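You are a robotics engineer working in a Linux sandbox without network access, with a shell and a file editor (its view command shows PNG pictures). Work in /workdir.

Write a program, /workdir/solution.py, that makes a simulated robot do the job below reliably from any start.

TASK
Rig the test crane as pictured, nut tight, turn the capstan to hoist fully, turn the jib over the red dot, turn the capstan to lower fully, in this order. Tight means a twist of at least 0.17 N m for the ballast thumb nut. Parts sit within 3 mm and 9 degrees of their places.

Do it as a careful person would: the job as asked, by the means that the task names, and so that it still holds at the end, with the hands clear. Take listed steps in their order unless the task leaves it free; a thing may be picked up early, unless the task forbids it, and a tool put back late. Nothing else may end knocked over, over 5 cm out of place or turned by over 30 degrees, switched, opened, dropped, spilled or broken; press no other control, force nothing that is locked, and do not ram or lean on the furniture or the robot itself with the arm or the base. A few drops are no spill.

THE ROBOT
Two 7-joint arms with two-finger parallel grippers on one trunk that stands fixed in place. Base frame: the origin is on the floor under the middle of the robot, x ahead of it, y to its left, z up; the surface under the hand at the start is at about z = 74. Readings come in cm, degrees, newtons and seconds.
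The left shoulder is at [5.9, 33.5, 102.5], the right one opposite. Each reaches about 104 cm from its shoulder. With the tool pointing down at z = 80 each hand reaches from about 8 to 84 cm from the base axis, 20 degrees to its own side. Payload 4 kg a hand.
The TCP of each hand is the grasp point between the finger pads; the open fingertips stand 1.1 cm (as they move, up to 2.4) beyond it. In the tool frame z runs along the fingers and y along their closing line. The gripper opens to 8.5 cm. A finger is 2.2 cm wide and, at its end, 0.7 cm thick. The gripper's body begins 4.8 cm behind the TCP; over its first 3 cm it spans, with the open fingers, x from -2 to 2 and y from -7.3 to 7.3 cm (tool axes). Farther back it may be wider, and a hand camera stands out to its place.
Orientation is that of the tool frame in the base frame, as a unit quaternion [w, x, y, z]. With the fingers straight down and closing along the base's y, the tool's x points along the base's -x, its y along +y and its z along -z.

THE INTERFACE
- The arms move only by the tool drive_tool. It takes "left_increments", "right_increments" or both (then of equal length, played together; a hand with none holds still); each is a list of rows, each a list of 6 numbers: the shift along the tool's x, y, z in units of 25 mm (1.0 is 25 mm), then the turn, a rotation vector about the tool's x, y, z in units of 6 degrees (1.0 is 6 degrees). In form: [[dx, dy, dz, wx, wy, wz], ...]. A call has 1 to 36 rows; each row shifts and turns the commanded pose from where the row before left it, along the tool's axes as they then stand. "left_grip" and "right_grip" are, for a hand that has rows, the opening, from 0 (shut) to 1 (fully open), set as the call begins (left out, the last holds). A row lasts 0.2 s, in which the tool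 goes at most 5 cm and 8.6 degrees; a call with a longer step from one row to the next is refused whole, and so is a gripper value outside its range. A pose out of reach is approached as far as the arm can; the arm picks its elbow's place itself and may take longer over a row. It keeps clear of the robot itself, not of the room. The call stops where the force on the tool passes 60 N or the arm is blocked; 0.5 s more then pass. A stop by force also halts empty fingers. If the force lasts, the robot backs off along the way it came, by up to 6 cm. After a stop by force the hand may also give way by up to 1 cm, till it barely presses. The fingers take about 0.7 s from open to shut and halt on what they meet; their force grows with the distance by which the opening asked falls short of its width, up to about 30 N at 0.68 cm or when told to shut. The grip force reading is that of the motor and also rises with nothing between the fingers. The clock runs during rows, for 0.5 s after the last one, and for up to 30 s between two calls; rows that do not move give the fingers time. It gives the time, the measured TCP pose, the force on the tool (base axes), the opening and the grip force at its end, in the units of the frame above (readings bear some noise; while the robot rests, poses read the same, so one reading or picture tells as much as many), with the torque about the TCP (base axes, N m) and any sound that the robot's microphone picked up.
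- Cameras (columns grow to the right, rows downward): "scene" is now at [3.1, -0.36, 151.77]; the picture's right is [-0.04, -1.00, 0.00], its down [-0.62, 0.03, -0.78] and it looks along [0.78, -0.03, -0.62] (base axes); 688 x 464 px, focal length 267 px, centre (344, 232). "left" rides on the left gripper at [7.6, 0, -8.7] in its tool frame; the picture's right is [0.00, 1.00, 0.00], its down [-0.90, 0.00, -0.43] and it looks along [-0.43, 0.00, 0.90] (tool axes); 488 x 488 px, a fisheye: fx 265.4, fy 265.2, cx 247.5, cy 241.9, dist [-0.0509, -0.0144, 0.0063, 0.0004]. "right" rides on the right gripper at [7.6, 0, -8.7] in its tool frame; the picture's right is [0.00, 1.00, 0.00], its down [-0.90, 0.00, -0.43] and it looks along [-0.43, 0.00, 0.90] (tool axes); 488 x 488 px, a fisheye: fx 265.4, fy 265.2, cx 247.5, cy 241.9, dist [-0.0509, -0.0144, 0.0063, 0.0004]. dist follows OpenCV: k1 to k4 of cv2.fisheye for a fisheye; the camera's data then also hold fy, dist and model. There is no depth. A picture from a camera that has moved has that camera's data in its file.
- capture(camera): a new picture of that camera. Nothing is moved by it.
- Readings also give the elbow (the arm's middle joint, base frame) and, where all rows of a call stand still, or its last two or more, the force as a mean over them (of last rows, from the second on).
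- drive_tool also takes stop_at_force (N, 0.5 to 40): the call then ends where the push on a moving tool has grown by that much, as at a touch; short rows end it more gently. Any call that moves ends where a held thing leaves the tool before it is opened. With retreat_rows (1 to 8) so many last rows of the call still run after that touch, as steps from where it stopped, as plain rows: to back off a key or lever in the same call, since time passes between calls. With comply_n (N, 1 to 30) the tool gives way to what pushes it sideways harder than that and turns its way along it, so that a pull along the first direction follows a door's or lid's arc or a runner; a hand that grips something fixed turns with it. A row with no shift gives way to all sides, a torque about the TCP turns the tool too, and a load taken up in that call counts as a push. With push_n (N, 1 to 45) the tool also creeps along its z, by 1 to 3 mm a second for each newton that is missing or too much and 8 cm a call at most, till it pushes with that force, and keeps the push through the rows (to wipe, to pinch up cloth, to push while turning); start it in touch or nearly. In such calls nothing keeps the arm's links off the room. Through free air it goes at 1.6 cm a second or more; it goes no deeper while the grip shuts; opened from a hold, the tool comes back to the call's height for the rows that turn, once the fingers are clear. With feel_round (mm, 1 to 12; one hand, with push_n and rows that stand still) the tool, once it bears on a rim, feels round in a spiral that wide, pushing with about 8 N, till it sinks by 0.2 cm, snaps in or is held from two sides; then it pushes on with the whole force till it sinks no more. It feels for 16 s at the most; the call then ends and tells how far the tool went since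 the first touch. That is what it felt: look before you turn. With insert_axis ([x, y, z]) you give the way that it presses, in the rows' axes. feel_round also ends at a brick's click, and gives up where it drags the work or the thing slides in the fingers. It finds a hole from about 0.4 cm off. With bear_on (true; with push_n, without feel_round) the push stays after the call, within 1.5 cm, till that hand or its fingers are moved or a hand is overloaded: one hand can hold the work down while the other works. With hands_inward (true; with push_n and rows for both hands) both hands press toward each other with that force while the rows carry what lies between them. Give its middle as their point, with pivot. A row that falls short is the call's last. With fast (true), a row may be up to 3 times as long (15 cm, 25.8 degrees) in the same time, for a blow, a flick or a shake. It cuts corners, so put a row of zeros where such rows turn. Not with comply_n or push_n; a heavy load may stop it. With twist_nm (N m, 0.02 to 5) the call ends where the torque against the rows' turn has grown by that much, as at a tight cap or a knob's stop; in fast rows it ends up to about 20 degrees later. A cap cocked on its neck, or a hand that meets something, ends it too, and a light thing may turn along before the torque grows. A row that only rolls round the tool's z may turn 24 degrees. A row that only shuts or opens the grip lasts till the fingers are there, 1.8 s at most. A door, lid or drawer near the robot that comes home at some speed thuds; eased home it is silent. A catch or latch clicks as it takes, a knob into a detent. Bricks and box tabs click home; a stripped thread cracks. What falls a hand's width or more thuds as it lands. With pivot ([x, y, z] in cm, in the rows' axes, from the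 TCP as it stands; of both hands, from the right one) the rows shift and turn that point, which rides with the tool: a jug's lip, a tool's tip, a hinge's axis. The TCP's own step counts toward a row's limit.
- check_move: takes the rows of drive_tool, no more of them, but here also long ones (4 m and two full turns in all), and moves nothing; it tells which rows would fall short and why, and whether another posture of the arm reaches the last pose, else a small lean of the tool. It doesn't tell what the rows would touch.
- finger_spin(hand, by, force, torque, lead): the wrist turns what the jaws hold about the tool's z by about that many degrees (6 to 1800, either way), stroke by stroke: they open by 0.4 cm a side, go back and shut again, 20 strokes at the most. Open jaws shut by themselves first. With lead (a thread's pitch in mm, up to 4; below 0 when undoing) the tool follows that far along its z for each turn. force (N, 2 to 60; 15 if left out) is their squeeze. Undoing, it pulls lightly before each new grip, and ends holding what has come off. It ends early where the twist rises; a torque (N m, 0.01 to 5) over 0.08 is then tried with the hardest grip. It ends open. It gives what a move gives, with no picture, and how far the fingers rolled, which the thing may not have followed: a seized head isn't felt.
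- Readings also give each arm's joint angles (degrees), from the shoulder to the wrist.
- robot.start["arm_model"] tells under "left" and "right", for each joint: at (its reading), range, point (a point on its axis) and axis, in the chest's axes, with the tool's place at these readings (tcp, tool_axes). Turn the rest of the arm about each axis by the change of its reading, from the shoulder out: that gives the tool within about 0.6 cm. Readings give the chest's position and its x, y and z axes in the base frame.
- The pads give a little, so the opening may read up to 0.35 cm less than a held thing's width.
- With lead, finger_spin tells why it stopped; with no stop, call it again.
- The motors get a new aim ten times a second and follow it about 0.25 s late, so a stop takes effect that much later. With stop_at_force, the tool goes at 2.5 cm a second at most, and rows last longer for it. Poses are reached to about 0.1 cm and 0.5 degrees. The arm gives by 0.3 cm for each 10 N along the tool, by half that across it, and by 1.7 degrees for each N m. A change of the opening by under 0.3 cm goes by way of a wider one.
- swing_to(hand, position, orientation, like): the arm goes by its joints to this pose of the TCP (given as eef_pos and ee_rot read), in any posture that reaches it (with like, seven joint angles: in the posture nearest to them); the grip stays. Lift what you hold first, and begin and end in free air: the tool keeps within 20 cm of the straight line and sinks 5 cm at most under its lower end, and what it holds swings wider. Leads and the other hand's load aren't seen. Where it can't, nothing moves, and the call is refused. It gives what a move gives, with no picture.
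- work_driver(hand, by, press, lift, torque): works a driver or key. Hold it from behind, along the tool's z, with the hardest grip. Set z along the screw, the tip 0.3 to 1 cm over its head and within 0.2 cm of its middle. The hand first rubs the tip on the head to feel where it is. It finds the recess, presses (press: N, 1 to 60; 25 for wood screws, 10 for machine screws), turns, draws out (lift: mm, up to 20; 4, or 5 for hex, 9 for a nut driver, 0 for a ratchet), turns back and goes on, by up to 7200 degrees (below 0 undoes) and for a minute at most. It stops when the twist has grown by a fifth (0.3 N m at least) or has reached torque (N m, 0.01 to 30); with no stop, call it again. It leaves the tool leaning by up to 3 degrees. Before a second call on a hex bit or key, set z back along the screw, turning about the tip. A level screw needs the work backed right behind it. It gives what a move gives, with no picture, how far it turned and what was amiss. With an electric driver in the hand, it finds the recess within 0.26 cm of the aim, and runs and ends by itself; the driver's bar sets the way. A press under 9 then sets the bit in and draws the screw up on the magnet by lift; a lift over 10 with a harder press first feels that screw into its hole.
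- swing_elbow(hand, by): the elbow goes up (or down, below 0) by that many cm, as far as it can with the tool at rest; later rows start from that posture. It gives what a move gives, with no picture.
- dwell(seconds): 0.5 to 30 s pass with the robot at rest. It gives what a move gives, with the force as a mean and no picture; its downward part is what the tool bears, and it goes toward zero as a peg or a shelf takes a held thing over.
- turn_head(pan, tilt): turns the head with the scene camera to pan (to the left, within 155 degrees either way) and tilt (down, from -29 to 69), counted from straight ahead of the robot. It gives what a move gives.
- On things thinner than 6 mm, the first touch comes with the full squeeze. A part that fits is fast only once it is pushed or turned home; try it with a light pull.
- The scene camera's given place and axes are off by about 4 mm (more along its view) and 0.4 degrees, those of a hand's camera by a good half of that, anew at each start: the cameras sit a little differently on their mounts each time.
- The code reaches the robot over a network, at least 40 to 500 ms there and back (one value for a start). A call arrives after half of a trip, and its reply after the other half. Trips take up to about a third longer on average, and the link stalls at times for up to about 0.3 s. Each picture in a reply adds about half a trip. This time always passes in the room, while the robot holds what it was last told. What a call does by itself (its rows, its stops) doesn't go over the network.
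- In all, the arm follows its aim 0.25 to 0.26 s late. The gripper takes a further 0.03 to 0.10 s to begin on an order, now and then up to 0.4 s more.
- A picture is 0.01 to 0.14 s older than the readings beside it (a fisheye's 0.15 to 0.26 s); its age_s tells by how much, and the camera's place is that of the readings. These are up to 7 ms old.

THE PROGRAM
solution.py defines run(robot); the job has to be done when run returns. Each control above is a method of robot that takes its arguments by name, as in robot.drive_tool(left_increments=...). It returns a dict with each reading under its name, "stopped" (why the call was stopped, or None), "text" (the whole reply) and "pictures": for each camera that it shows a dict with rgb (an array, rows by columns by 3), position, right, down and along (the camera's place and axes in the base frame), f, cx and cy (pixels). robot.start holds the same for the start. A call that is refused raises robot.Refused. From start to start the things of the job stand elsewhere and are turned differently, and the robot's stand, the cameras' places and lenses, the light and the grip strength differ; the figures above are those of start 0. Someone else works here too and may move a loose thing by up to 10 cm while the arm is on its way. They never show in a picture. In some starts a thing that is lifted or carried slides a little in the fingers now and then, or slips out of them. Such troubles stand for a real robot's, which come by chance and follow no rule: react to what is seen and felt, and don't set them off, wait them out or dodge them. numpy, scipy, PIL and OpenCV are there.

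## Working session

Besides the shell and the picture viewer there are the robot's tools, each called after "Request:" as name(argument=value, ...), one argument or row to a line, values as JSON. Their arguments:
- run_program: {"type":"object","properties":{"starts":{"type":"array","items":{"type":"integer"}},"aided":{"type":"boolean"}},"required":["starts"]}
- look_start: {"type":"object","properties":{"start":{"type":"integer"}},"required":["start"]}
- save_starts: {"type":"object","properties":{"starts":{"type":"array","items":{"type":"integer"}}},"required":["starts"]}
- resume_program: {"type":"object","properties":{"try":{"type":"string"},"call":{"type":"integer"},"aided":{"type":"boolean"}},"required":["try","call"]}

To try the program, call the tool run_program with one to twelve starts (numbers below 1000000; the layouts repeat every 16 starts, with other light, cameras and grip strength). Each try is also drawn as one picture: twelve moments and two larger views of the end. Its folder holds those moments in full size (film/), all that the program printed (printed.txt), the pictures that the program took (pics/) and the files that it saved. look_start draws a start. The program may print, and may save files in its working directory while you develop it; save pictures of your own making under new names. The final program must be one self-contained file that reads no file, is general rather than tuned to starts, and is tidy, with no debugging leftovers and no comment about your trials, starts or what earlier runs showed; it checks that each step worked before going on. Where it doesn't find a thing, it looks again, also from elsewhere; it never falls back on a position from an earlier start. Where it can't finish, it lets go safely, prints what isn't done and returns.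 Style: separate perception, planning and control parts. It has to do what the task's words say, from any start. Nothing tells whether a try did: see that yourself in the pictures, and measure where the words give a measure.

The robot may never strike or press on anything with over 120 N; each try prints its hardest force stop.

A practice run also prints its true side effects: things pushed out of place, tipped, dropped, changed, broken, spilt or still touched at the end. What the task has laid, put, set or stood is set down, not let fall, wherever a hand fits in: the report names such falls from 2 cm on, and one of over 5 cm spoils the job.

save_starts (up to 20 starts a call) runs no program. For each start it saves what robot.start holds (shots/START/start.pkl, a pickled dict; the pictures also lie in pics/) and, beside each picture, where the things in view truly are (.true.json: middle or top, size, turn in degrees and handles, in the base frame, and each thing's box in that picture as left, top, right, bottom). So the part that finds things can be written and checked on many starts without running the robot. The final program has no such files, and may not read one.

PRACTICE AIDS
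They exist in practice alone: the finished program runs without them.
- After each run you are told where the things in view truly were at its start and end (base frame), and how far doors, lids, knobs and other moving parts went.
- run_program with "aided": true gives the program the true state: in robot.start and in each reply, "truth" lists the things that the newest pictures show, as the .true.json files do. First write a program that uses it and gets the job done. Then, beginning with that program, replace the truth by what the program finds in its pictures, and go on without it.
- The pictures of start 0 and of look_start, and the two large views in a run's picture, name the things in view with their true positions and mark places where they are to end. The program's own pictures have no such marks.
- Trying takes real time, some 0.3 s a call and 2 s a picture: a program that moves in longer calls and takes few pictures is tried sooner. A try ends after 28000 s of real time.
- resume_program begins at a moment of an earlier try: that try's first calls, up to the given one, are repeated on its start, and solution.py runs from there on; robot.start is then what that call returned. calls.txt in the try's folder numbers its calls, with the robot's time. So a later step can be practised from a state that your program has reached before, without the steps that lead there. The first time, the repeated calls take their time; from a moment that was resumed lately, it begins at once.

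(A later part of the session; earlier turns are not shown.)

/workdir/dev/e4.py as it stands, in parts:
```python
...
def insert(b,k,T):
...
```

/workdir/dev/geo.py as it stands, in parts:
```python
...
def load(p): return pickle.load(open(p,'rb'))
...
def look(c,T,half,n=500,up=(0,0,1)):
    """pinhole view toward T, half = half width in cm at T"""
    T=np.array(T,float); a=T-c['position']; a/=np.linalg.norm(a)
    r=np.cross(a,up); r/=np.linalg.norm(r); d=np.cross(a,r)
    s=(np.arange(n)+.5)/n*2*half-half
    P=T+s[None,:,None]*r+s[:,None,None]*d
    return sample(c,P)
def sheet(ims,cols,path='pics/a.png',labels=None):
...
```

```bash
cd /workdir; cat dev/cal_crane.py; cat dev/cal_parts.py; cat dev/cal_site.py; cat dev/colstat.py; cat dev/show.py; cat dev/e5.py
```

```text
import re
exec(open('/workdir/dev/cal_core.py').read())
views=[geo.load(f'runs/005_start0/r{n}.pkl') for n in range(15)]
x0=dict(px=62.5,py=-17.5,pz=80.7,yaw=-90,u0=-10.7,u1=4.9,hw=5.1,th=.4,hu0=.2,hu1=3.85,hv0=3.1,hv1=4.5,hh=.7,cu0=1.6,cu1=3.85,cv0=-4.5,cv1=-3.1,ch=.7,
 ku=-3.4,kv=0,kr=1.8,kz=2.57,kz0=2.3,cr=.7,cz=3.3,sr=.3,sz=4.1,pu=-9,pv=2,pr=.22,ph=3.4,tr=.28,tz=4.4,**{'m%d'%i:0 for i in range(6)})
def build(x):
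    g=lambda s:[x[k] for k in s.split()]
    return [Box((x['u0'],-x['hw'],-x['th']),(x['u1'],x['hw'],0)),Box(g('hu0 hv0')+[0],g('hu1 hv1 hh')),Box(g('cu0 cv0')+[0],g('cu1 cv1 ch')),
     Cylinder(*g('ku kv kz0 kz kr')),Cylinder(x['ku'],0,0,2.2,1.85,outlined=False),Cylinder(*g('ku kv kz cz cr')),Cylinder(*g('ku kv cz sz sr')),
     Cylinder(x['pu'],x['pv'],0,x['ph'],x['pr']),Cylinder(x['pu'],-x['pv'],0,x['ph'],x['pr']),Cylinder(x['pu'],0,0,x['tz'],x['tr']),
     Box((1,-1.4,0),(4,1.4,3),outlined=False),Box((3,-1.3,2),(6,1.3,6),outlined=False),Box((5,-1.3,4),(9,1.3,10),outlined=False)]
fr=lambda x,i:pose((x['px'],x['py'],x['pz']),turn(Z*x['yaw']))
sig={'m3':.5,'m4':.5,'m5':.5,'yaw':1}
x=calibrate(views,build,x0,['m%d'%i for i in range(6)]+['px','py','pz','yaw'],sig,fr,ranges=(6,4,3))
free=[k for k in x0 if k not in('ku','kv')]
for gm in (1.0,):
  x1=calibrate(views,build,x,free,sig,fr,ranges=(4,3,2,2),show=[4,8,11,13,14,3],gamma=gm)

for l in open('runs/005_start0/printed.txt'):
    m=re.match(r'r(\d+) \[(.*?)\]',l)
    if m:
        v=views[int(m[1])];T=cam_frame(v)@inverse(NOM);d=T[:3,3]-np.array(m[2].split(),float)
        print(m[1],'base',d.round(2),'tool',(T[:3,:3].T@d).round(2))
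exec(open('/workdir/dev/cal_core.py').read())
L=lambda n:geo.load(f'runs/004_start0/{n}.pkl')
def fix(v):
    v['position']=v['position']-np.array([.07,.09,.09]);return v
src=open('dev/cal_crane.py').read()
exec(src[src.index('x0=dict'):src.index('x=calibrate')])
x0.update({'u0': -10.641, 'u1': 4.941, 'hw': 5.155, 'th': 0.482,'kz':2.56,'kz0':2.5,'hu0':.12,'cu0':1.53,'cv0':-4.36,'cv1':-3.0,'pu':-8.98,'ph':3.48})
x=calibrate([fix(L(n)) for n in ['k0','k1','k2','k3','k4']],build,x0,['m%d'%i for i in range(6)]+['pz'],sig,fr,ranges=(6,4,3,2))
m={'m%d'%i:x['m%d'%i] for i in range(6)}
fr=lambda x,i:pose((x['px'],x['py'],x['pz']),turn(Z*x['yaw']))
sig={'yaw':2}
ims=[]
def go(names,build,x0,fixed=()):
    x0={**x0,**m};V=[fix(L(n)) for n in names]
    x=calibrate(V,build,x0,['px','py','yaw'],sig,fr,ranges=(5,3),spacing=.15,verbose=False)
    x=calibrate(V,build,x,[k for k in x0 if k not in m and k not in fixed],sig,fr,ranges=(3,2,2),spacing=.15,show=[0,1,2],zoom=320)
    ims.append(np.array(geo.Image.open('pics/a.png'))[:,:960])
go(['hood0','hood1','hood2'],lambda x:[Box((-x['a'],-x['b'],0),(x['a'],x['b'],x['h'])),Cylinder(x['u'],x['v'],x['h'],x['t'],x['r']),Box((x['l0'],-x['lv'],x['h']),(x['l1'],x['lv'],x['h']+.01))],dict(px=77.4,py=23.6,pz=74.6,yaw=-2,a=2.5,b=1.3,h=2.5,u=1.3,v=0,t=3.2,r=.25,l0=-2.05,l1=-.35,lv=.9),('pz',))
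go(['cab0','cab1','cab2','nut2','k0'],lambda x:[Box((-x['a'],-x['b'],0),(x['a'],x['b'],x['h'])),Box((x['r0'],-x['rb'],x['h']),(x['r1'],x['rb'],x['t'])),Box((x['l0'],-x['lv'],x['t']),(x['l1'],x['lv'],x['t']+.01)),Box((x['w0'],-x['b']-.02,x['wz0']),(x['w1'],x['b']+.02,x['wz1']))],dict(px=54.3,py=23.8,pz=74.6,yaw=-95,a=1.8,b=1.25,h=3.7,r0=-1.95,r1=1.95,rb=1.35,t=3.9,l0=.55,l1=1.65,lv=.9,w0=-.2,w1=1.5,wz0=1.9,wz1=3.4),('pz',))
go(['nut0','nut1','nut2'],lambda x:[Cylinder(0,0,x['z0'],x['h'],x['r']),Cylinder(0,0,x['h'],x['h']+.005,x['hr'])],dict(px=54.7,py=16.5,pz=74.6,yaw=0,z0=.4,h=1.5,r=1.2,hr=.28),('pz','yaw'))
go(['knob0','knob1','knob2'],lambda x:[Cylinder(0,0,0,x['h'],x['r'])],dict(px=50.2,py=8.2,pz=74.0,yaw=0,h=1.8,r=1.48),('pz','yaw'))
go(['stack0','stack1','stack2'],lambda x:[Cylinder(0,0,0,x['h'],x['r']),Cylinder(0,0,x['h2'],x['t'],x['r2'])],dict(px=67.6,py=17,pz=74.6,yaw=0,h=2.6,r=.64,h2=2.85,t=3.8,r2=.28),('pz','yaw'))
go(['cab0','cab1','stack1','cab2','stack0','stack2','nut0','k0'],lambda x:[Box((-x['a'],-x['b'],0),(x['a'],x['b'],x['h']))]+[Cylinder(0,v,x['h'],x['h']+.005,r) for v,r in[(0,x['r']),(x['v'],x['r2']),(-x['v'],x['r2'])]],dict(px=61.4,py=22.7,pz=74.6,yaw=-125,a=1.5,b=2.9,h=1.2,r=.33,r2=.28,v=2),('pz',))
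geo.sheet(ims,2)
exec(open('/workdir/dev/cal_core.py').read())
src=open('dev/cal_crane.py').read()
exec(src[src.index('views='):src.index('free=[k')])
m={k:x[k] for k in ['m%d'%i for i in range(6)]+['px','py','pz','yaw']}
def fixed(v):
    v=dict(v);mm=np.array([m['m%d'%i] for i in range(6)]);F=cam_frame(v)@pose(mm[:3],turn(mm[3:]));v['position']=F[:3,3];v['right'],v['down'],v['along']=F[:3,:3].T;return v
V=[fixed(v) for v in views];pickle.dump((V,m),open('dev/V.pkl','wb'))
y0=dict(m,u0=-17.5,u1=17.5,v0=-10,v1=17,pt=-6.3,du=-9.5,dv=11.3,dr=2.1,bu0=-42.5,bu1=-21.5,bv0=-9,bv1=16,bt=-6.08,dz=-6.3)
deck=build(x)
for s in deck: s.outlined=False
b2=lambda x:[Box((x['u0'],x['v0'],-6.7),(x['u1'],x['v1'],x['pt'])),Cylinder(x['du'],x['dv'],x['dz'],x['dz']+.01,x['dr']),Box((x['bu0'],x['bv0'],-6.7),(x['bu1'],x['bv1'],x['bt'])),Box((-7,-6.5,-6.3),(7,6.5,-1),outlined=False)]+deck
calibrate(views,b2,y0,[k for k in y0 if k not in m],{},fr,ranges=(8,6,4,3,2),spacing=.5)
ims=[geo.look(V[i],(62.5,-32.3,80),2.5,400) for i in (0,7,9)]+[geo.look(V[i],(62.5,-17.5,77),9,400) for i in (0,7)]
# side ortho views of the jib in the plane v=0
for i in (0,7):
    u,z=np.meshgrid(np.linspace(-4,20,600),np.linspace(22,-2,600));im=geo.sample(V[i],np.stack([0*u+62.5,-17.5-u,80.68+z],-1)).copy()
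    for a in range(-4,21,2):
        for b in range(-2,23,2): cv2.circle(im,(int((a+4)*25),int((22-b)*25)),2,(255,0,255),-1)
    ims.append(cv2.resize(im,(400,400),interpolation=cv2.INTER_AREA))
S=geo.load('runs/007_start9/scene.pkl')
ims.append(cv2.resize(S['rgb'][130:290,300:460],(400,400),interpolation=cv2.INTER_CUBIC))
geo.sheet(ims,4)
import sys; sys.path.insert(0,'dev')
import geo,numpy as np,cv2,pickle,glob,json
def T_(t): return t['things'] if isinstance(t,dict) else t
data=[]
for f in sorted(glob.glob('runs/007_*/s[0-9].pkl')): v=geo.load(f);data.append((f[9:],v,T_(v['truth'])))
for s in list(range(32))+[36,37,38,52]:
    st=geo.load(f'shots/{s}/start.pkl');data.append((f'shot{s}',st['pictures']['left'],json.load(open(f'shots/{s}/pics/000_left.true.json'))['things']))
P={k:[] for k in('wood','ballast slab','ballast thumb nut','engine hood','capstan knob')}
rel={k:[] for k in P}
for name,v,T in data:
    im=cv2.GaussianBlur(v['rgb'].astype('f4'),(0,0),.7)+1;R,G,B=im.transpose(2,0,1)
    h=(G-B)/(R-B+1e-3);s=(R-B)/R;w=(R>70)&(s>.25)&(h>.35)&(h<.8)&(s<.72)
    f=(G-B)/R;wm=np.median(f[w]);hm=np.median(h[w]);sm=np.median(s[w])
    rs=np.random.RandomState(0);i=rs.choice(w.sum(),150);P['wood']+=list(np.c_[h[w][i],s[w][i]]);rel['wood']+=list(np.c_[h[w][i]-hm,s[w][i]-sm])
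    for t in T:
        if t['name'] in P and t.get('tilt',0)<3:
            c=np.array(t['centre'],float);top=t['foot_top_z'][1] if 'hood' not in t['name'] else t['foot_top_z'][0]+2.45
            a=np.radians(t['yaw']);ux=np.array([np.cos(a),np.sin(a),0]);uy=np.array([-ux[1],ux[0],0]);c[2]=top
            pts=[c+ux*x+uy*y for x,y in {'ballast slab':[(.8,1),(-.8,1),(.8,-1),(-.8,-1)],'ballast thumb nut':[(.7,0),(0,.7),(-.7,0),(0,-.7)],'engine hood':[(.4,0),(.4,.6),(.4,-.6)],'capstan knob':[(0,0),(.6,0),(0,.6)]}[t['name']]]
            for u in geo.project(v,pts):
                if 5<u[0]<480 and 5<u[1]<270 and np.hypot(u[0]-247,u[1]-242)<240:
                    y,x=int(u[1]+.5),int(u[0]+.5);r,g,b=im[y,x]
                    P[t['name']].append((h[y,x],s[y,x]) if 'hood' not in t['name'] else ((g-max(r,b))/g,0));rel[t['name']].append((h[y,x]-hm,s[y,x]-sm))
ims=[]
for D,x0,y0 in((P,0,0),(rel,-.6,-.5)):
    im=np.full((600,800,3),255,np.uint8)
    for k,c in(('wood',(150,150,150)),('ballast slab',(255,0,0)),('ballast thumb nut',(0,0,255)),('capstan knob',(0,160,0))):
        for h,s in D[k]: cv2.circle(im,(int((h-x0+.1)*600),int(599-(s-y0)*580)),1 if k=='wood' else 2,c,-1)
    for a in np.arange(0,1.2,.1): cv2.putText(im,'%.1f'%(a+x0),(int((a+.1)*600)-10,595),0,.4,(0,0,0));cv2.putText(im,'%.1f'%(a+y0),(0,int(603-a*580)),0,.4,(0,0,0))
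    ims.append(im)
geo.sheet(ims,2);print(np.percentile(np.array(P['engine hood'])[:,0],[0,1,5,50,95]))
import sys; sys.path.insert(0,'/workdir/dev')
import geo,cv2
d=sys.argv[1];names=sys.argv[2].split(',');crop=[int(x) for x in sys.argv[3].split(',')] if len(sys.argv)>3 else (124,170,240)
ims=[cv2.resize(geo.load(f'runs/{d}/{n}.pkl')['rgb'][crop[1]:crop[1]+crop[2],crop[0]:crop[0]+crop[2]],(480,480),interpolation=cv2.INTER_CUBIC) for n in names]
geo.sheet(ims,min(4,len(ims)),labels=names)
def run(robot):
    b=Bot(robot);L,R=b.arms['left'],b.arms['right']
    t=b.truth['things'] if isinstance(b.truth,dict) else b.truth
    px,py,_=[x for x in t if x['name']=='jib'][0]['pivot']
    l,r=L.now(),R.now();l[2,3]=max(l[2,3],106);r[2,3]=max(r[2,3],106)
    both(b,[l,tool((34,44,104),25)],[r,tool((34,-42,104),-25)])
    b.last=robot.turn_head(pan=0,tilt=48)
    s=robot.capture(camera='scene');d=dict(s['pictures']['scene']);d['truth']=s['truth'];pickle.dump(d,open('scene.pkl','wb'))
    R.go(tool((px-14,py+4,100),-10),tool((px-9,py+6,91),-10,Y*-15));R.snap('c0')
    R.go(tool((px-3,py+9,91),-50));R.snap('c1')
    R.go(tool((px,py+3,89),-90));R.snap('c2')
    R.go(tool((px+2,py+5.5,91),-170));R.snap('c3')
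    R.go(tool((px-10,py+6,96),-150),tool((38,-32,96),-120))
    k=0
    for x,y,p in[(-9,44,0),(-9,27,0),(2,20,-10),(10,28,-22),(10,44,-22),(2,40,-5)]:
        L.go(tool((px+x,py+y,91),5,Y*p));L.snap('s%d'%k);k+=1
```

View /workdir/start0/pics/000_scene.png

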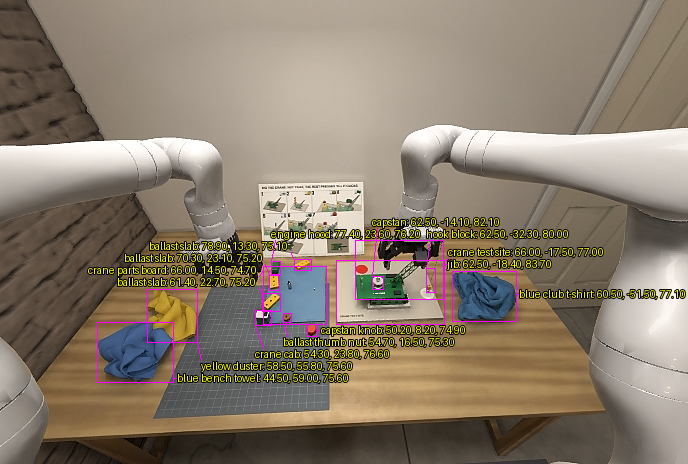

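```bash
cd /workdir; ls runs/007_start7 runs/011_start4 runs/009_start4; cat shots/7/pics/000_scene.true.json | head -c 5000
```

```text
runs/007_start7:
c0.pkl
c1.pkl
c2.pkl
c3.pkl
calls.txt
film
film.png
pics
printed.txt
s0.pkl
s1.pkl
s2.pkl
s3.pkl
s4.pkl
s5.pkl
scene.pkl
solution.py

runs/009_start4:
L2_over.pkl
L3_over.pkl
R0_done.pkl
R0_hover.pkl
R0_hover2.pkl
R0_over.pkl
R1_done.pkl
R1_hover.pkl
R1_hover2.pkl
R1_over.pkl
R2_done.pkl
R2_hover.pkl
R2_hover2.pkl
R2_over.pkl
R3_hover.pkl
R3_hover2.pkl
R3_over.pkl
calls.txt
film
film.png
nut_touch.pkl
pics
printed.txt
solution.py

runs/011_start4:
L2_over.pkl
L3_over.pkl
L4_over.pkl
L6_over.pkl
R0_done.pkl
R0_hover.pkl
R0_hover2.pkl
R0_over.pkl
R1_done.pkl
R1_hover.pkl
R1_hover2.pkl
R1_over.pkl
R2_done.pkl
R2_hover.pkl
R2_hover2.pkl
R2_over.pkl
R3_done.pkl
R3_hover.pkl
R3_hover2.pkl
R3_over.pkl
R4_done.pkl
R4_hover.pkl
R4_hover2.pkl
R4_over.pkl
R5_done.pkl
R5_hover.pkl
R5_hover2.pkl
R5_over.pkl
R6_done.pkl
R6_hover.pkl
R6_hover2.pkl
R6_over.pkl
R7_hover.pkl
R7_hover2.pkl
R7_over.pkl
calls.txt
cap0.pkl
cap1.pkl
cap2.pkl
cap3.pkl
cap4.pkl
cap5.pkl
cap6.pkl
cap_rel.pkl
end.pkl
film
film.png
low1.pkl
low2.pkl
low3.pkl
low4.pkl
low5.pkl
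low6.pkl
n0.pkl
n1.pkl
pics
printed.txt
roll0.pkl
roll1.pkl
roll2.pkl
s0.pkl
s1.pkl
s2.pkl
s3.pkl
s4.pkl
s5.pkl
s6.pkl
scene.pkl
slew10.pkl
slew100.pkl
slew130.pkl
slew40.pkl
slew70.pkl
slew_rel.pkl
solution.py
t4.pkl
t4_10.pkl
t4_15.pkl
t4_20.pkl
t4_28.pkl
t4_5.pkl
t5.pkl
t5_10.pkl
t5_15.pkl
t5_20.pkl
t5_28.pkl
t5_5.pkl
t6.pkl
t6_10.pkl
t6_15.pkl
t6_20.pkl
t6_28.pkl
t6_5.pkl
t7.pkl
t7_10.pkl
t7_15.pkl
t7_20.pkl
t7_28.pkl
t7_5.pkl
{"time_s": 0.0, "things": [{"name": "ballast slab", "centre": [47.4, 27.9, 74.6], "size": [3.0, 5.8, 1.2], "yaw": -113.0, "tilt": 0, "foot_top_z": [74.0, 75.2], "box": [221, 275, 242, 296]}, {"name": "ballast slab", "centre": [71.5, 15.7, 75.2], "size": [3.0, 5.8, 1.2], "yaw": -6.0, "tilt": 0, "foot_top_z": [74.6, 75.8], "box": [270, 215, 289, 225]}, {"name": "ballast slab", "centre": [81.2, 31.7, 74.6], "size": [3.0, 5.8, 1.2], "yaw": 110.0, "tilt": 0, "foot_top_z": [74.0, 75.2], "box": [231, 196, 243, 211]}, {"name": "ballast thumb nut", "centre": [79.9, 8.8, 75.2], "size": [2.4, 2.4, 1.5], "yaw": 73.0, "tilt": 90, "foot_top_z": [73.7, 76.7], "box": [297, 198, 304, 205]}, {"name": "engine hood", "centre": [60.7, 19.1, 76.2], "size": [5.0, 2.6, 3.2], "yaw": -15.0, "tilt": 0, "foot_top_z": [74.6, 77.8], "box": [259, 236, 273, 254]}, {"name": "exhaust stack", "centre": [52.6, 20.5, 75.9], "size": [1.3, 1.3, 3.8], "yaw": 63.0, "tilt": 0, "foot_top_z": [74.0, 77.8], "box": [256, 262, 262, 271]}, {"name": "crane cab", "centre": [64.5, 32.8, 75.3], "size": [3.9, 2.7, 4.0], "yaw": -147.0, "tilt": 89, "foot_top_z": [73.9, 76.7], "box": [216, 230, 233, 247]}, {"name": "capstan knob", "centre": [79.3, 24.8, 75.3], "size": [3.0, 3.0, 1.8], "yaw": -165.0, "tilt": 17, "foot_top_z": [73.9, 76.7], "box": [251, 201, 260, 209]}, {"name": "capstan", "centre": [62.5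, -9.1, 82.1], "moves": "turns", "axis": [0.0, 0.0, -1.0], "pivot": [62.5, -9.1, 80.7], "now": -0.0, "shut_open": [0.0, 300.0], "box": [349, 216, 361, 230]}, {"name": "jib", "centre": [62.5, -13.4, 83.7], "moves": "turns", "axis": [0.0, 0.0, 1.0], "pivot": [62.5, -12.5, 80.7], "now": 0.0, "shut_open": [0.0, 170.0], "box": [331, 172, 426, 241]}, {"name": "hoist rope", "centre": [62.5, -27.3, 93.6], "moves": "turns", "axis": [0.0, -1.0, 0.0], "pivot": [62.5, -27.3, 99.7], "now": -0.0, "shut_open": [-60.0, 60.0]}, {"name": "hook block", "centre": [62.5, -27.3, 80.0], "moves": "slides", "axis": [0.0, 0.0, 1.0], "now": -0.0, "shut_open": [-0.1, 8.2], "box": [408, 206, 417, 232]}, {"name": "crane test site", "centre": [66.0, -12.5, 77.0], "size": [35.0, 27.0, 6.0], "yaw": -90.0, "tilt": 0, "foot_top_z": [74.0, 80.0], "box": [311, 197, 425, 266]}, {"name": "crane parts board", "centre": [66.0, 19.5, 74.7], "size": [21.0, 25.0, 1.4], "yaw": -90.0, "tilt": 0, "foot_top_z": [74.0, 75.4], "box": [228, 206, 300, 269]}, {"name": "blue club t-shirt", "centre": [60.5, -46.5, 77.1], "corners": [[51.0, -48.9, 77.3], [68.8, -55.1, 76.0], [71.8, -40.8, 74.2], [52.0, -35.4, 74.1]], "top_z": 84.4, "box": [438, 208, 503, 261]}, {"name": "yellow duster", "centre": [58.5, 60.9, 75.6], "corners": [[48.6, 54.3, 74.4], [49.9, 49.6, 75.7], [67.7, 70.5, 75.8], [61.6, 69.6, 74.1]], "top_z": 78.8, "box": [101, 234, 159, 289]}]}
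```

```bash
cd /workdir; cat > dev/tmp.py <<'E'
import sys; sys.path.insert(0,'dev')
import geo,cv2,numpy as np
d='runs/007_start7/'
names=['c0','c1','c2','c3','s0','s1','s2','s3','s4','s5']
ims=[geo.load(d+n+'.pkl')['rgb'] for n in names]
s=geo.load(d+'scene.pkl')['rgb']; ims.append(cv2.resize(s[60:304,170:414],(488,488),interpolation=cv2.INTER_CUBIC));ims.append(cv2.resize(s[60:304,290:534],(488,488),interpolation=cv2.INTER_CUBIC))
geo.sheet(ims,4,labels=names+['sc','sc'])
E
python3 dev/tmp.py
```

```text
(no output)
```

View /workdir/pics/a.png

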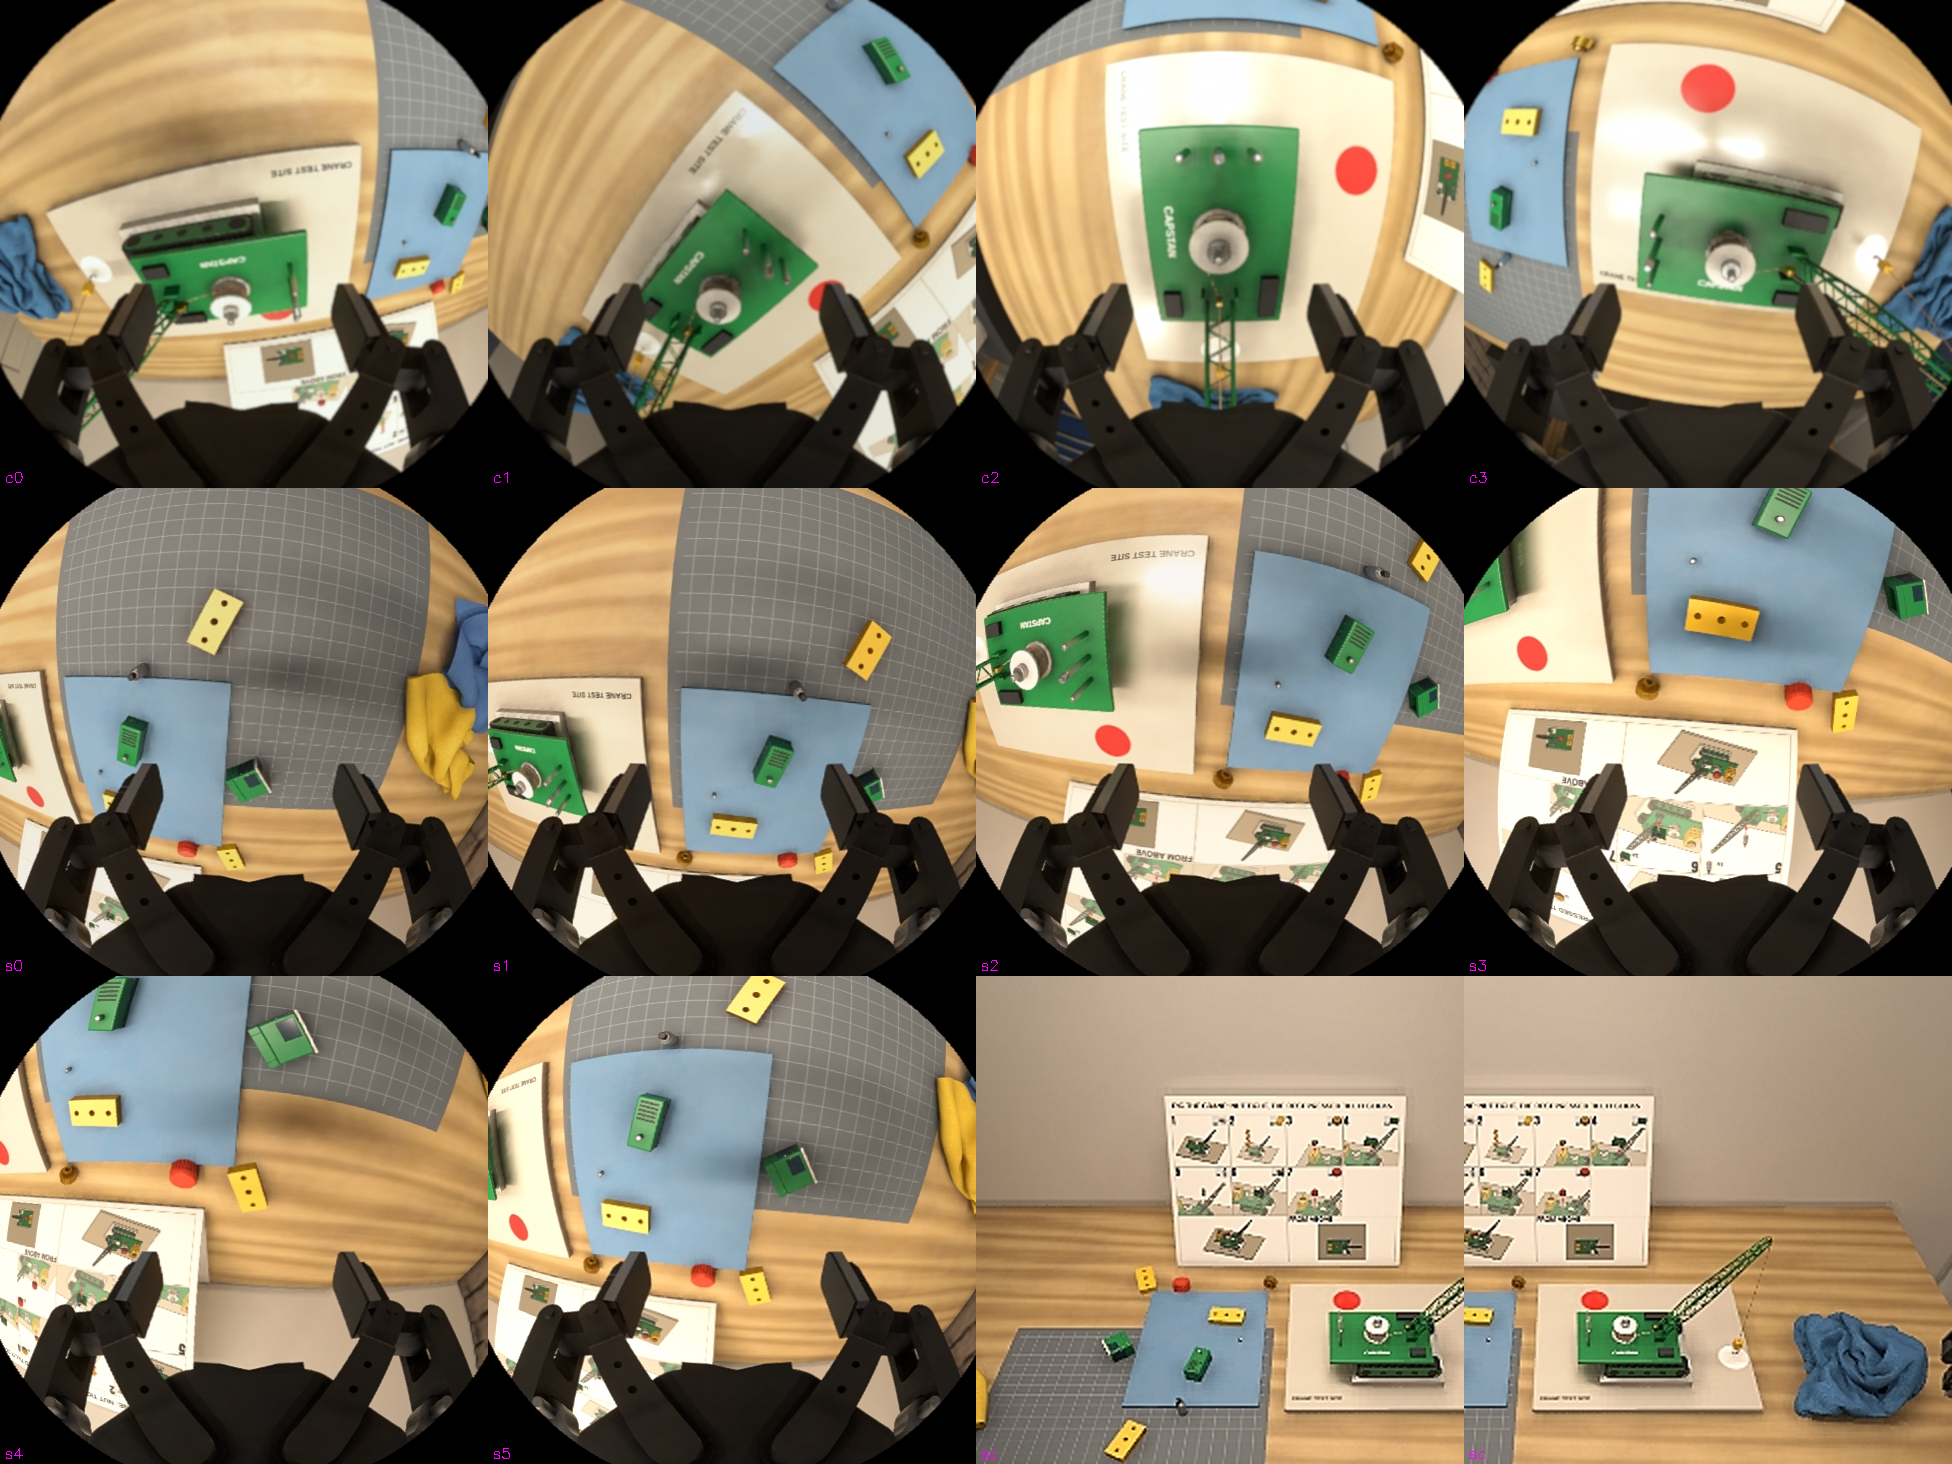

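```bash
cd /workdir; grep -l "left the tool" runs/*/printed.txt; grep -h -B3 -A1 "left the tool" runs/*/printed.txt | cut -c1-260 | head -40; echo; grep -h -A40 "=====CAPSTAN" runs/011_start4/printed.txt | grep -v "hook\|jib" | cut -c1-230 | head -24; tail -32 runs/011_start4/printed.txt | grep -v hook | cut -c1-230
```

```text
runs/006_start0/printed.txt
runs/009_start4/printed.txt
runs/011_start52/printed.txt
74.2 r settle [42.5  -5.27 76.45] err [0.12, 0.05, -0.14, -0.25, 0.11, -0.16] F [0.6, 0.2, -0.2] M [-0.01, 0.0, -0.03] w 5.27 j7 -45.9 
74.2 r settled [42.5  -5.27 76.45] err [0.0, -0.07, -0.14, -0.34, 0.11, 0.11] F [0.6, 0.2, -0.2] M [-0.01, 0.0, -0.03] w 5.27 j7 -45.9 
76.0 r grip [42.51 -5.3  76.48] err [0.13, 0.02, -0.11, 0.09, -0.0, -0.27] F [0.4, 0.8, -0.2] M [-0.01, 0.01, 0.02] w 3.0 j7 -45.7 
78.4 r go [42.56 -5.12 90.54] err [0.06, 0.08, -0.05, 0.23, -0.11, -0.46] F [0.3, -0.2, -0.9] M [0.01, -0.01, -0.01] w 0.0 j7 -43.0 stopped in row 4 (right hand): the held thing left the tool; the commanded pose is now the measured one
80.7 r go [62.48 -8.35 87.8 ] err [-0.02, 0.15, -0.16, 0.11, 0.0, 0.11] F [0.9, 0.2, -0.1] M [-0.01, 0.0, -0.02] w 0.0 j7 -27.1 
--
236.2 r settle [42.6  -5.01 77.28] err [0.38, -0.04, 0.54, -0.47, -0.37, -0.16] F [0.7, -5.2, 13.8] M [-0.16, -0.12, 0.02] w 4.74 j7 28.9 
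237.1 r settle [42.58 -4.99 77.27] err [0.52, -0.03, 0.53, -0.62, -0.65, -0.45] F [1.7, -6.1, 13.8] M [-0.21, -0.18, -0.04] w 4.75 j7 28.6 
238.0 r settle [42.53 -4.95 77.28] err [0.61, 0.02, 0.54, -0.42, -0.91, -0.39] F [1.7, -4.6, 15.0] M [-0.14, -0.31, -0.02] w 4.75 j7 28.9 
239.2 r settle [42.37 -4.91 77.34] err [-0.06, 0.08, 0.06, 0.05, -0.18, 0.16] F [-0.9, 1.3, 2.3] M [0.02, 0.0, 0.0] w 4.61 j7 28.8 stopped in row 1 (right hand): the held thing left the tool; the commanded pose is now the measured one
240.1 r settle [42.37 -5.   77.36] err [-0.02, -0.02, 0.02, 0.06, -0.03, 0.13] F [0.1, 0.0, -0.1] M [-0.01, 0.0, 0.03] w 4.61 j7 29.2 
--
63.4 l grip [65.07, 9.1, 77.22] err [-0.13, 0.0, -0.02, -0.02, 0.11, -0.35] F [0.8, -0.8, -0.3] M [0.01, -0.01, -0.01] w 3.01 j7 125.1 
64.9 l go [65.21, 9.09, 83.25] err [0.01, -0.01, 0.01, -0.02, 0.11, 0.24] F [-0.2, -0.4, -1.9] M [-0.02, -0.01, 0.04] w 3.01 j7 125.3 
S yaw 180.0
69.0 l go [43.24, -7.04, 84.13] err [4.86, 3.41, 6.01, 0.0, 0.0, -28.96] F [-1.2, -1.0, -0.3] M [0.14, -0.16, 0.0] w 0.01 j7 -9.5 stopped in row 18 (left hand): the held thing left the tool; the commanded pose is now the measured one
74.9 l go [38.65, -10.04, 76.41] err [0.27, 0.41, 0.39, -0.11, 0.0, -1.26] F [-0.6, -0.8, 0.0] M [-0.02, 0.01, -0.01] w 0.01 j7 -36.2 stopped in row 26 (left hand): TOUCH
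--
570.5 r settled [57.59, -19.14, 85.41] err [0.09, -0.04, 4.73, -0.09, -0.24, -0.24] F [0.0, 0.4, 0.4] M [0.01, 0.03, -0.03] w 3.97 j7 144.3 
572.0 r grip [57.61, -19.19, 85.56] err [0.13, -0.07, 0.17, -0.07, -0.49, -0.19] F [0.2, -0.6, 2.9] M [-0.02, 0.04, -0.02] w 0.01 j7 144.4 
   truth {'name': 'capstan', 'centre': [55.9, -19.5, 82.1], 'now': 3.3}
574.3 r turn [57.71, -19.47, 85.61] err [0.23, -0.35, 0.22, -0.16, -0.38, -59.39] F [0.9, 0.0, -0.4] M [-0.03, -0.01, 0.02] w 0.01 j7 94.0 stopped in row 5 (right hand): the held thing left the tool; the commanded pose is now the measured one
   truth {'name': 'capstan', 'centre': [55.7, -19.6, 82.1], 'now': 0.2}

=====CAPSTAN
507.8 r grip [57.82, -18.88, 87.13] err [0.0, 0.0, 0.04, 0.0, 0.0, 0.0] F [0.7, 0.6, -0.1] M [0.0, 0.0, -0.02] w 4.0 j7 60.4 
511.0 r go [57.52, -19.21, 85.37] err [-0.3, -0.33, -1.76, -0.15, 0.45, -0.13] F [0.4, -0.7, 0.1] M [0.0, 0.01, -0.04] w 4.0 j7 145.5 
511.8 r settle [57.52, -19.14, 85.3] err [0.01, 0.0, -0.07, -0.17, -0.2, -0.08] F [-0.2, 0.5, -0.4] M [0.02, -0.03, 0.0] w 4.0 j7 145.1 
511.8 r settled [57.52, -19.14, 85.3] err [0.02, -0.04, 4.62, -0.23, -0.02, -0.13] F [-0.2, 0.5, -0.4] M [0.02, -0.03, 0.0] w 4.0 j7 145.1 
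512.9 r grip [57.58, -19.39, 85.62] err [0.07, -0.25, 0.25, -0.27, -0.32, -0.19] F [1.8, -3.7, 5.4] M [0.09, -0.01, 0.04] w 1.37 j7 145.2 
   truth {'name': 'capstan', 'centre': [56.5, -19.6, 82.1], 'now': 0.4}
514.6 r turn [57.35, -20.4, 85.65] err [-0.16, -1.26, 0.28, -1.09, -0.53, -60.0] F [-5.7, -15.7, 9.4] M [-0.1, 0.11, 0.16] w 1.37 j7 94.5 
   truth {'name': 'capstan', 'centre': [56.6, -19.6, 82.1], 'now': 59.2}
516.2 r turn [56.54, -20.3, 85.68] err [-0.97, -1.16, 0.31, -2.75, -0.68, -119.72] F [-22.3, -15.1, 13.8] M [-0.19, 0.27, 0.16] w 1.37 j7 43.9 
   truth {'name': 'capstan', 'centre': [56.8, -19.3, 82.1], 'now': 119.3}
517.9 r turn [56.07, -19.44, 85.66] err [-1.44, -0.3, 0.29, -3.44, -1.09, -179.59] F [-24.6, -6.9, 10.0] M [-0.14, 0.02, -0.05] w 1.37 j7 -6.5 
   truth {'name': 'capstan', 'centre': [57.2, -19.2, 82.1], 'now': 180.3}
519.5 r turn [56.86, -18.44, 85.64] err [-0.65, 0.7, 0.27, 1.48, -0.07, 120.4] F [-10.5, 7.7, 8.0] M [0.12, 0.26, 0.0] w 1.37 j7 -56.7 
   truth {'name': 'capstan', 'centre': [57.5, -19.2, 82.1], 'now': 240.0}
521.1 r turn [57.69, -18.26, 85.65] err [0.18, 0.88, 0.28, 0.45, -0.83, 60.83] F [4.8, 11.0, 4.3] M [0.25, 0.06, 0.13] w 1.37 j7 -107.0 
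   truth {'name': 'capstan', 'centre': [57.4, -19.2, 82.1], 'now': 300.0}
523.6 r turn [57.73, -19.14, 85.63] err [0.22, 0.0, 0.26, -0.03, -0.42, 0.38] F [3.3, -0.8, 5.8] M [-0.09, -0.03, 0.1] w 1.37 j7 -158.2 
   truth {'name': 'capstan', 'centre': [57.4, -19.2, 82.1], 'now': 300.0}
525.6 r grip [57.73, -19.14, 85.63] err [0.22, 0.0, 0.26, -0.03, -0.42, 0.38] F [-0.6, 0.1, 0.5] M [-0.02, 0.01, 0.01] w 4.21 j7 -158.2 
535.8 r go [57.51, -19.12, 91.13] err [-0.22, 0.02, -0.5, 0.21, 0.25, -0.11] F [0.3, 0.2, 0.4] M [0.03, 0.01, -0.04] w 4.21 j7 150.0 
541.1 r go [57.48, -19.06, 91.19] err [-0.03, 0.06, 0.06, -0.0, 0.34, -0.57] F [0.9, -0.3, 0.3] M [-0.03, 0.0, 0.0] w 4.21 j7 -15.4 
   truth {'name': 'capstan', 'centre': [57.4, -19.2, 82.1], 'now': 300.0}
=====SLEW
574.3 r settled [54.9, -24.68, 93.71] err [0.0, 0.01, 7.04, 0.26, -0.39, 0.24] F [0.5, -0.5, 0.6] M [0.02, -0.02, -0.02] w 4.46 j7 -135.4 
575.7 r go [54.89, -24.74, 86.81] err [-0.01, -0.05, 0.14, -0.16, 0.43, -0.23] F [-0.8, 0.6, 1.3] M [-0.03, 0.04, -0.04] w 4.46 j7 -134.7 
577.0 r grip [54.93, -24.77, 86.82] err [0.03, -0.08, 0.15, -0.23, 0.28, -0.23] F [1.3, -1.2, 2.8] M [0.02, -0.02, 0.0] w 0.58 j7 -134.7 
578.6 r turn [55.02, -24.74, 86.82] err [0.12, -0.05, 0.15, -0.24, 0.3, 59.98] F [0.8, -1.1, 2.1] M [-0.03, 0.01, 0.01] w 0.58 j7 -84.1 
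   truth {'name': 'capstan', 'centre': [55.0, -24.6, 82.1], 'now': 238.5}
   truth {'name': 'jib', 'centre': [58.4, -22.0, 83.7], 'now': 132.4}
580.2 r turn [55.03, -24.57, 86.84] err [0.13, 0.12, 0.17, -0.18, 0.08, 120.42] F [3.2, 1.4, 0.2] M [-0.01, -0.06, 0.0] w 0.58 j7 -33.2 
   truth {'name': 'capstan', 'centre': [54.9, -24.5, 82.1], 'now': 176.3}
   truth {'name': 'jib', 'centre': [58.4, -22.0, 83.7], 'now': 130.3}
581.9 r turn [55.02, -24.48, 86.82] err [0.12, 0.21, 0.15, -0.29, 0.28, -179.65] F [2.6, 2.2, 1.7] M [-0.02, -0.08, 0.02] w 0.58 j7 16.2 
   truth {'name': 'capstan', 'centre': [54.9, -24.6, 82.1], 'now': 117.2}
   truth {'name': 'jib', 'centre': [58.4, -22.0, 83.7], 'now': 130.6}
583.5 r turn [54.91, -24.47, 86.83] err [0.01, 0.22, 0.16, -0.09, 0.26, -119.7] F [0.5, 2.2, 2.9] M [0.05, -0.07, 0.0] w 0.58 j7 66.7 
   truth {'name': 'capstan', 'centre': [54.9, -24.6, 82.1], 'now': 58.3}
   truth {'name': 'jib', 'centre': [58.4, -22.0, 83.7], 'now': 131.1}
585.1 r turn [54.91, -24.66, 86.83] err [0.01, 0.03, 0.16, 0.03, 0.27, -59.81] F [0.3, 1.6, 2.4] M [0.0, 0.02, 0.01] w 0.58 j7 117.3 
   truth {'name': 'capstan', 'centre': [55.0, -24.7, 82.1], 'now': 0.8}
   truth {'name': 'jib', 'centre': [58.3, -22.0, 83.7], 'now': 133.1}
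587.2 r turn [54.98, -25.06, 86.81] err [0.08, -0.37, 0.14, -0.36, -0.01, -0.38] F [1.6, -3.9, 0.4] M [-0.08, -0.02, -0.06] w 0.58 j7 169.5 
   truth {'name': 'capstan', 'centre': [55.2, -24.9, 82.1], 'now': -0.0}
   truth {'name': 'jib', 'centre': [58.3, -21.9, 83.7], 'now': 138.0}
588.4 r grip [54.9, -24.75, 86.74] err [0.0, -0.06, 0.07, -0.25, 0.03, -0.23] F [0.2, -0.4, 0.4] M [-0.01, 0.0, 0.0] w 4.42 j7 169.3 
598.8 r go [54.96, -24.68, 94.83] err [0.06, 0.07, 0.09, 0.4, -0.1, 0.22] F [0.7, 0.7, -1.1] M [0.02, -0.01, 0.0] w 4.42 j7 -139.8 
604.9 r go [42.06, -30.03, 97.89] err [0.06, -0.03, -0.11, -0.44, 0.53, 0.18] F [0.0, -0.2, 0.0] M [0.0, -0.03, -0.01] w 4.42 j7 67.7 
   truth {'name': 'jib', 'centre': [58.3, -21.9, 83.7], 'now': 138.0}
                                                                                                                                                                                                                                      
```

```bash
cd /workdir; python3 - <<'E'
import sys; sys.path.insert(0,'dev')
import geo,pickle,numpy as np
s=geo.load('shots/7/start.pkl');print([k for k in s]);print({k:v for k,v in s['pictures']['left'].items() if k!='rgb'});print({k:v for k,v in s['pictures']['scene'].items() if k!='rgb'})
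print(s['arm_model']['right'])
import json
for n in range(16):
    T=json.load(open(f'shots/{n}/pics/000_scene.true.json'))['things']
    print(n,[(t['name'][:8],t['centre'],t.get('yaw')) for t in T if t['name'] in('crane test site','crane parts board') or 'leaf' in t['name'] or 'card' in t['name'] or 'dust' in t['name']])
E
```

```text
['stopped', 'text', 'clock', 'left_eef_pos', 'left_ee_rot', 'left_contact_force', 'left_wrist_torque', 'left_gripper_width', 'left_gripper_force', 'left_joint angles', 'left_elbow', 'right_eef_pos', 'right_ee_rot', 'right_contact_force', 'right_wrist_torque', 'right_gripper_width', 'right_gripper_force', 'right_joint angles', 'right_elbow', 'chest position', 'chest axes', 'head pan, tilt', 'pictures', 'arm_model']
{'position': array([ 43.4 ,  31.34, 113.41]), 'right': array([ 1.e-04,  1.e+00, -0.e+00]), 'down': array([ 9.023e-01, -1.000e-04,  4.311e-01]), 'along': array([ 4.311e-01, -1.000e-04, -9.023e-01]), 'f': 265.4, 'cx': 247.5, 'cy': 241.9, 'fy': 265.2, 'dist': array([-0.0509, -0.0144,  0.0063,  0.0004]), 'model': 'fisheye', 'age_s': 0.238}
{'position': array([  2.13,  -0.56, 150.06]), 'right': array([-0.072 , -0.9974,  0.    ]), 'down': array([-0.7677,  0.0554, -0.6384]), 'along': array([ 0.6368, -0.0459, -0.7697]), 'f': 294.8, 'cx': 344.0, 'cy': 232.0, 'age_s': 0.02}
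{'at': [2.27, 32.9, -35.08, 76.36, 18.84, 76.51, 142.7], 'range': [[-175.0, 175.0], [-126.0, 126.0], [-175.0, 175.0], [2.0, 145.0], [-175.0, 175.0], [-117.0, 117.0], [-175.0, 175.0]], 'point': [[6.0, -33.0, -12.84], [6.02, -33.54, 0.0], [17.47, -33.72, 17.66], [28.56, -32.76, 35.53], [44.34, -19.97, 30.85], [52.52, -13.71, 28.37], [52.52, -13.72, 11.62]], 'axis': [[0.0, 0.0, 1.0], [-0.0395, 0.9992, 0.0], [-0.5428, -0.0215, -0.8396], [-0.5145, 0.7987, 0.3122], [-0.7731, -0.5895, 0.234], [-0.6067, 0.7949, -0.0019], [-0.0006, 0.0019, 1.0]], 'slides': [False, False, False, False, False, False, False], 'tcp': [52.53, -13.75, -2.58], 'tool_axes': [[-1.0, -0.0009, -0.0006], [-0.0009, 1.0, -0.0019], [0.0006, -0.0019, -1.0]]}
0 [('crane te', [66.0, -17.5, 77.0], -90.0), ('crane pa', [66.0, 14.5, 74.7], -90.0), ('yellow d', [58.5, 55.8, 75.6], None)]
1 [('crane pa', [66.0, 19.5, 74.7], -90.0), ('crane te', [66.0, -12.5, 77.0], -90.0)]
2 [('yellow d', [58.5, 60.8, 75.6], None), ('crane te', [66.0, -12.5, 77.0], -90.0)]
3 [('crane te', [66.0, -17.5, 77.0], -90.0), ('crane pa', [66.0, 14.5, 74.7], -90.0)]
4 [('crane te', [61.0, -22.5, 77.0], -90.0), ('crane pa', [61.0, 9.5, 74.7], -90.0), ('leaflet', [88.7, -0.5, 87.3], -93.0)]
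5 [('crane te', [66.0, -22.5, 77.0], -90.0), ('crane pa', [66.0, 9.5, 74.7], -90.0)]
6 [('crane te', [61.0, -22.5, 77.0], -90.0), ('crane pa', [61.0, 9.5, 74.7], -90.0)]
7 [('crane te', [66.0, -12.5, 77.0], -90.0), ('crane pa', [66.0, 19.5, 74.7], -90.0), ('yellow d', [58.5, 60.9, 75.6], None)]
8 [('crane te', [61.0, -12.5, 77.0], -90.0), ('crane pa', [61.0, 19.5, 74.7], -90.0)]
9 [('crane te', [61.0, -17.5, 77.0], -90.0), ('crane pa', [61.0, 14.5, 74.7], -90.0)]
10 [('crane pa', [66.0, 14.5, 74.7], -90.0), ('crane te', [66.0, -17.5, 77.0], -90.0)]
11 [('crane te', [66.0, -27.5, 77.0], -90.0), ('crane pa', [66.0, 4.5, 74.7], -90.0)]
12 [('crane te', [61.0, -12.5, 77.0], -90.0), ('crane pa', [61.0, 19.5, 74.7], -90.0)]
13 [('crane te', [66.0, -12.5, 77.0], -90.0), ('crane pa', [66.0, 19.5, 74.7], -90.0)]
14 [('crane pa', [66.0, 19.5, 74.7], -90.0), ('crane te', [66.0, -12.5, 77.0], -90.0)]
15 [('crane te', [61.0, -12.5, 77.0], -90.0), ('crane pa', [61.0, 19.5, 74.7], -90.0)]
```

```bash
cd /workdir; ls runs/004_start0; cat > dev/tmp.py <<'E'
import sys; sys.path.insert(0,'dev')
import geo,cv2,numpy as np
L=lambda n:geo.load(f'runs/004_start0/{n}.pkl')
ims=[geo.look(L(n),(54.3,23.8,76.6),3.3,380) for n in ['cab0','cab1','cab2','nut2','k0']]
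ims+=[geo.look(L(n),(77.4,23.6,76.2),3.5,380) for n in ['hood0','hood1','hood2']]
ims+=[geo.look(geo.load(f'runs/007_start7/{n}.pkl'),(64.5,32.8,75.3),3.5,380) for n in ['s4','s5']]
ims+=[geo.look(L(n),(67.6,17,76.5),2.6,380) for n in ['stack0','stack1','stack2']]
ims+=[geo.look(L(n),(50.2,8.2,74.9),2.6,380) for n in ['knob0','knob2']]
geo.sheet(ims,5)
E
python3 dev/tmp.py
```

```text
c0.pkl
c1.pkl
c2.pkl
c3.pkl
cab0.pkl
cab1.pkl
cab2.pkl
calls.txt
film
film.png
hood0.pkl
hood1.pkl
hood2.pkl
k0.pkl
k1.pkl
k2.pkl
k3.pkl
k4.pkl
k5.pkl
k6.pkl
k7.pkl
knob0.pkl
knob1.pkl
knob2.pkl
nut0.pkl
nut1.pkl
nut2.pkl
pics
printed.txt
solution.py
stack0.pkl
stack1.pkl
stack2.pkl
```

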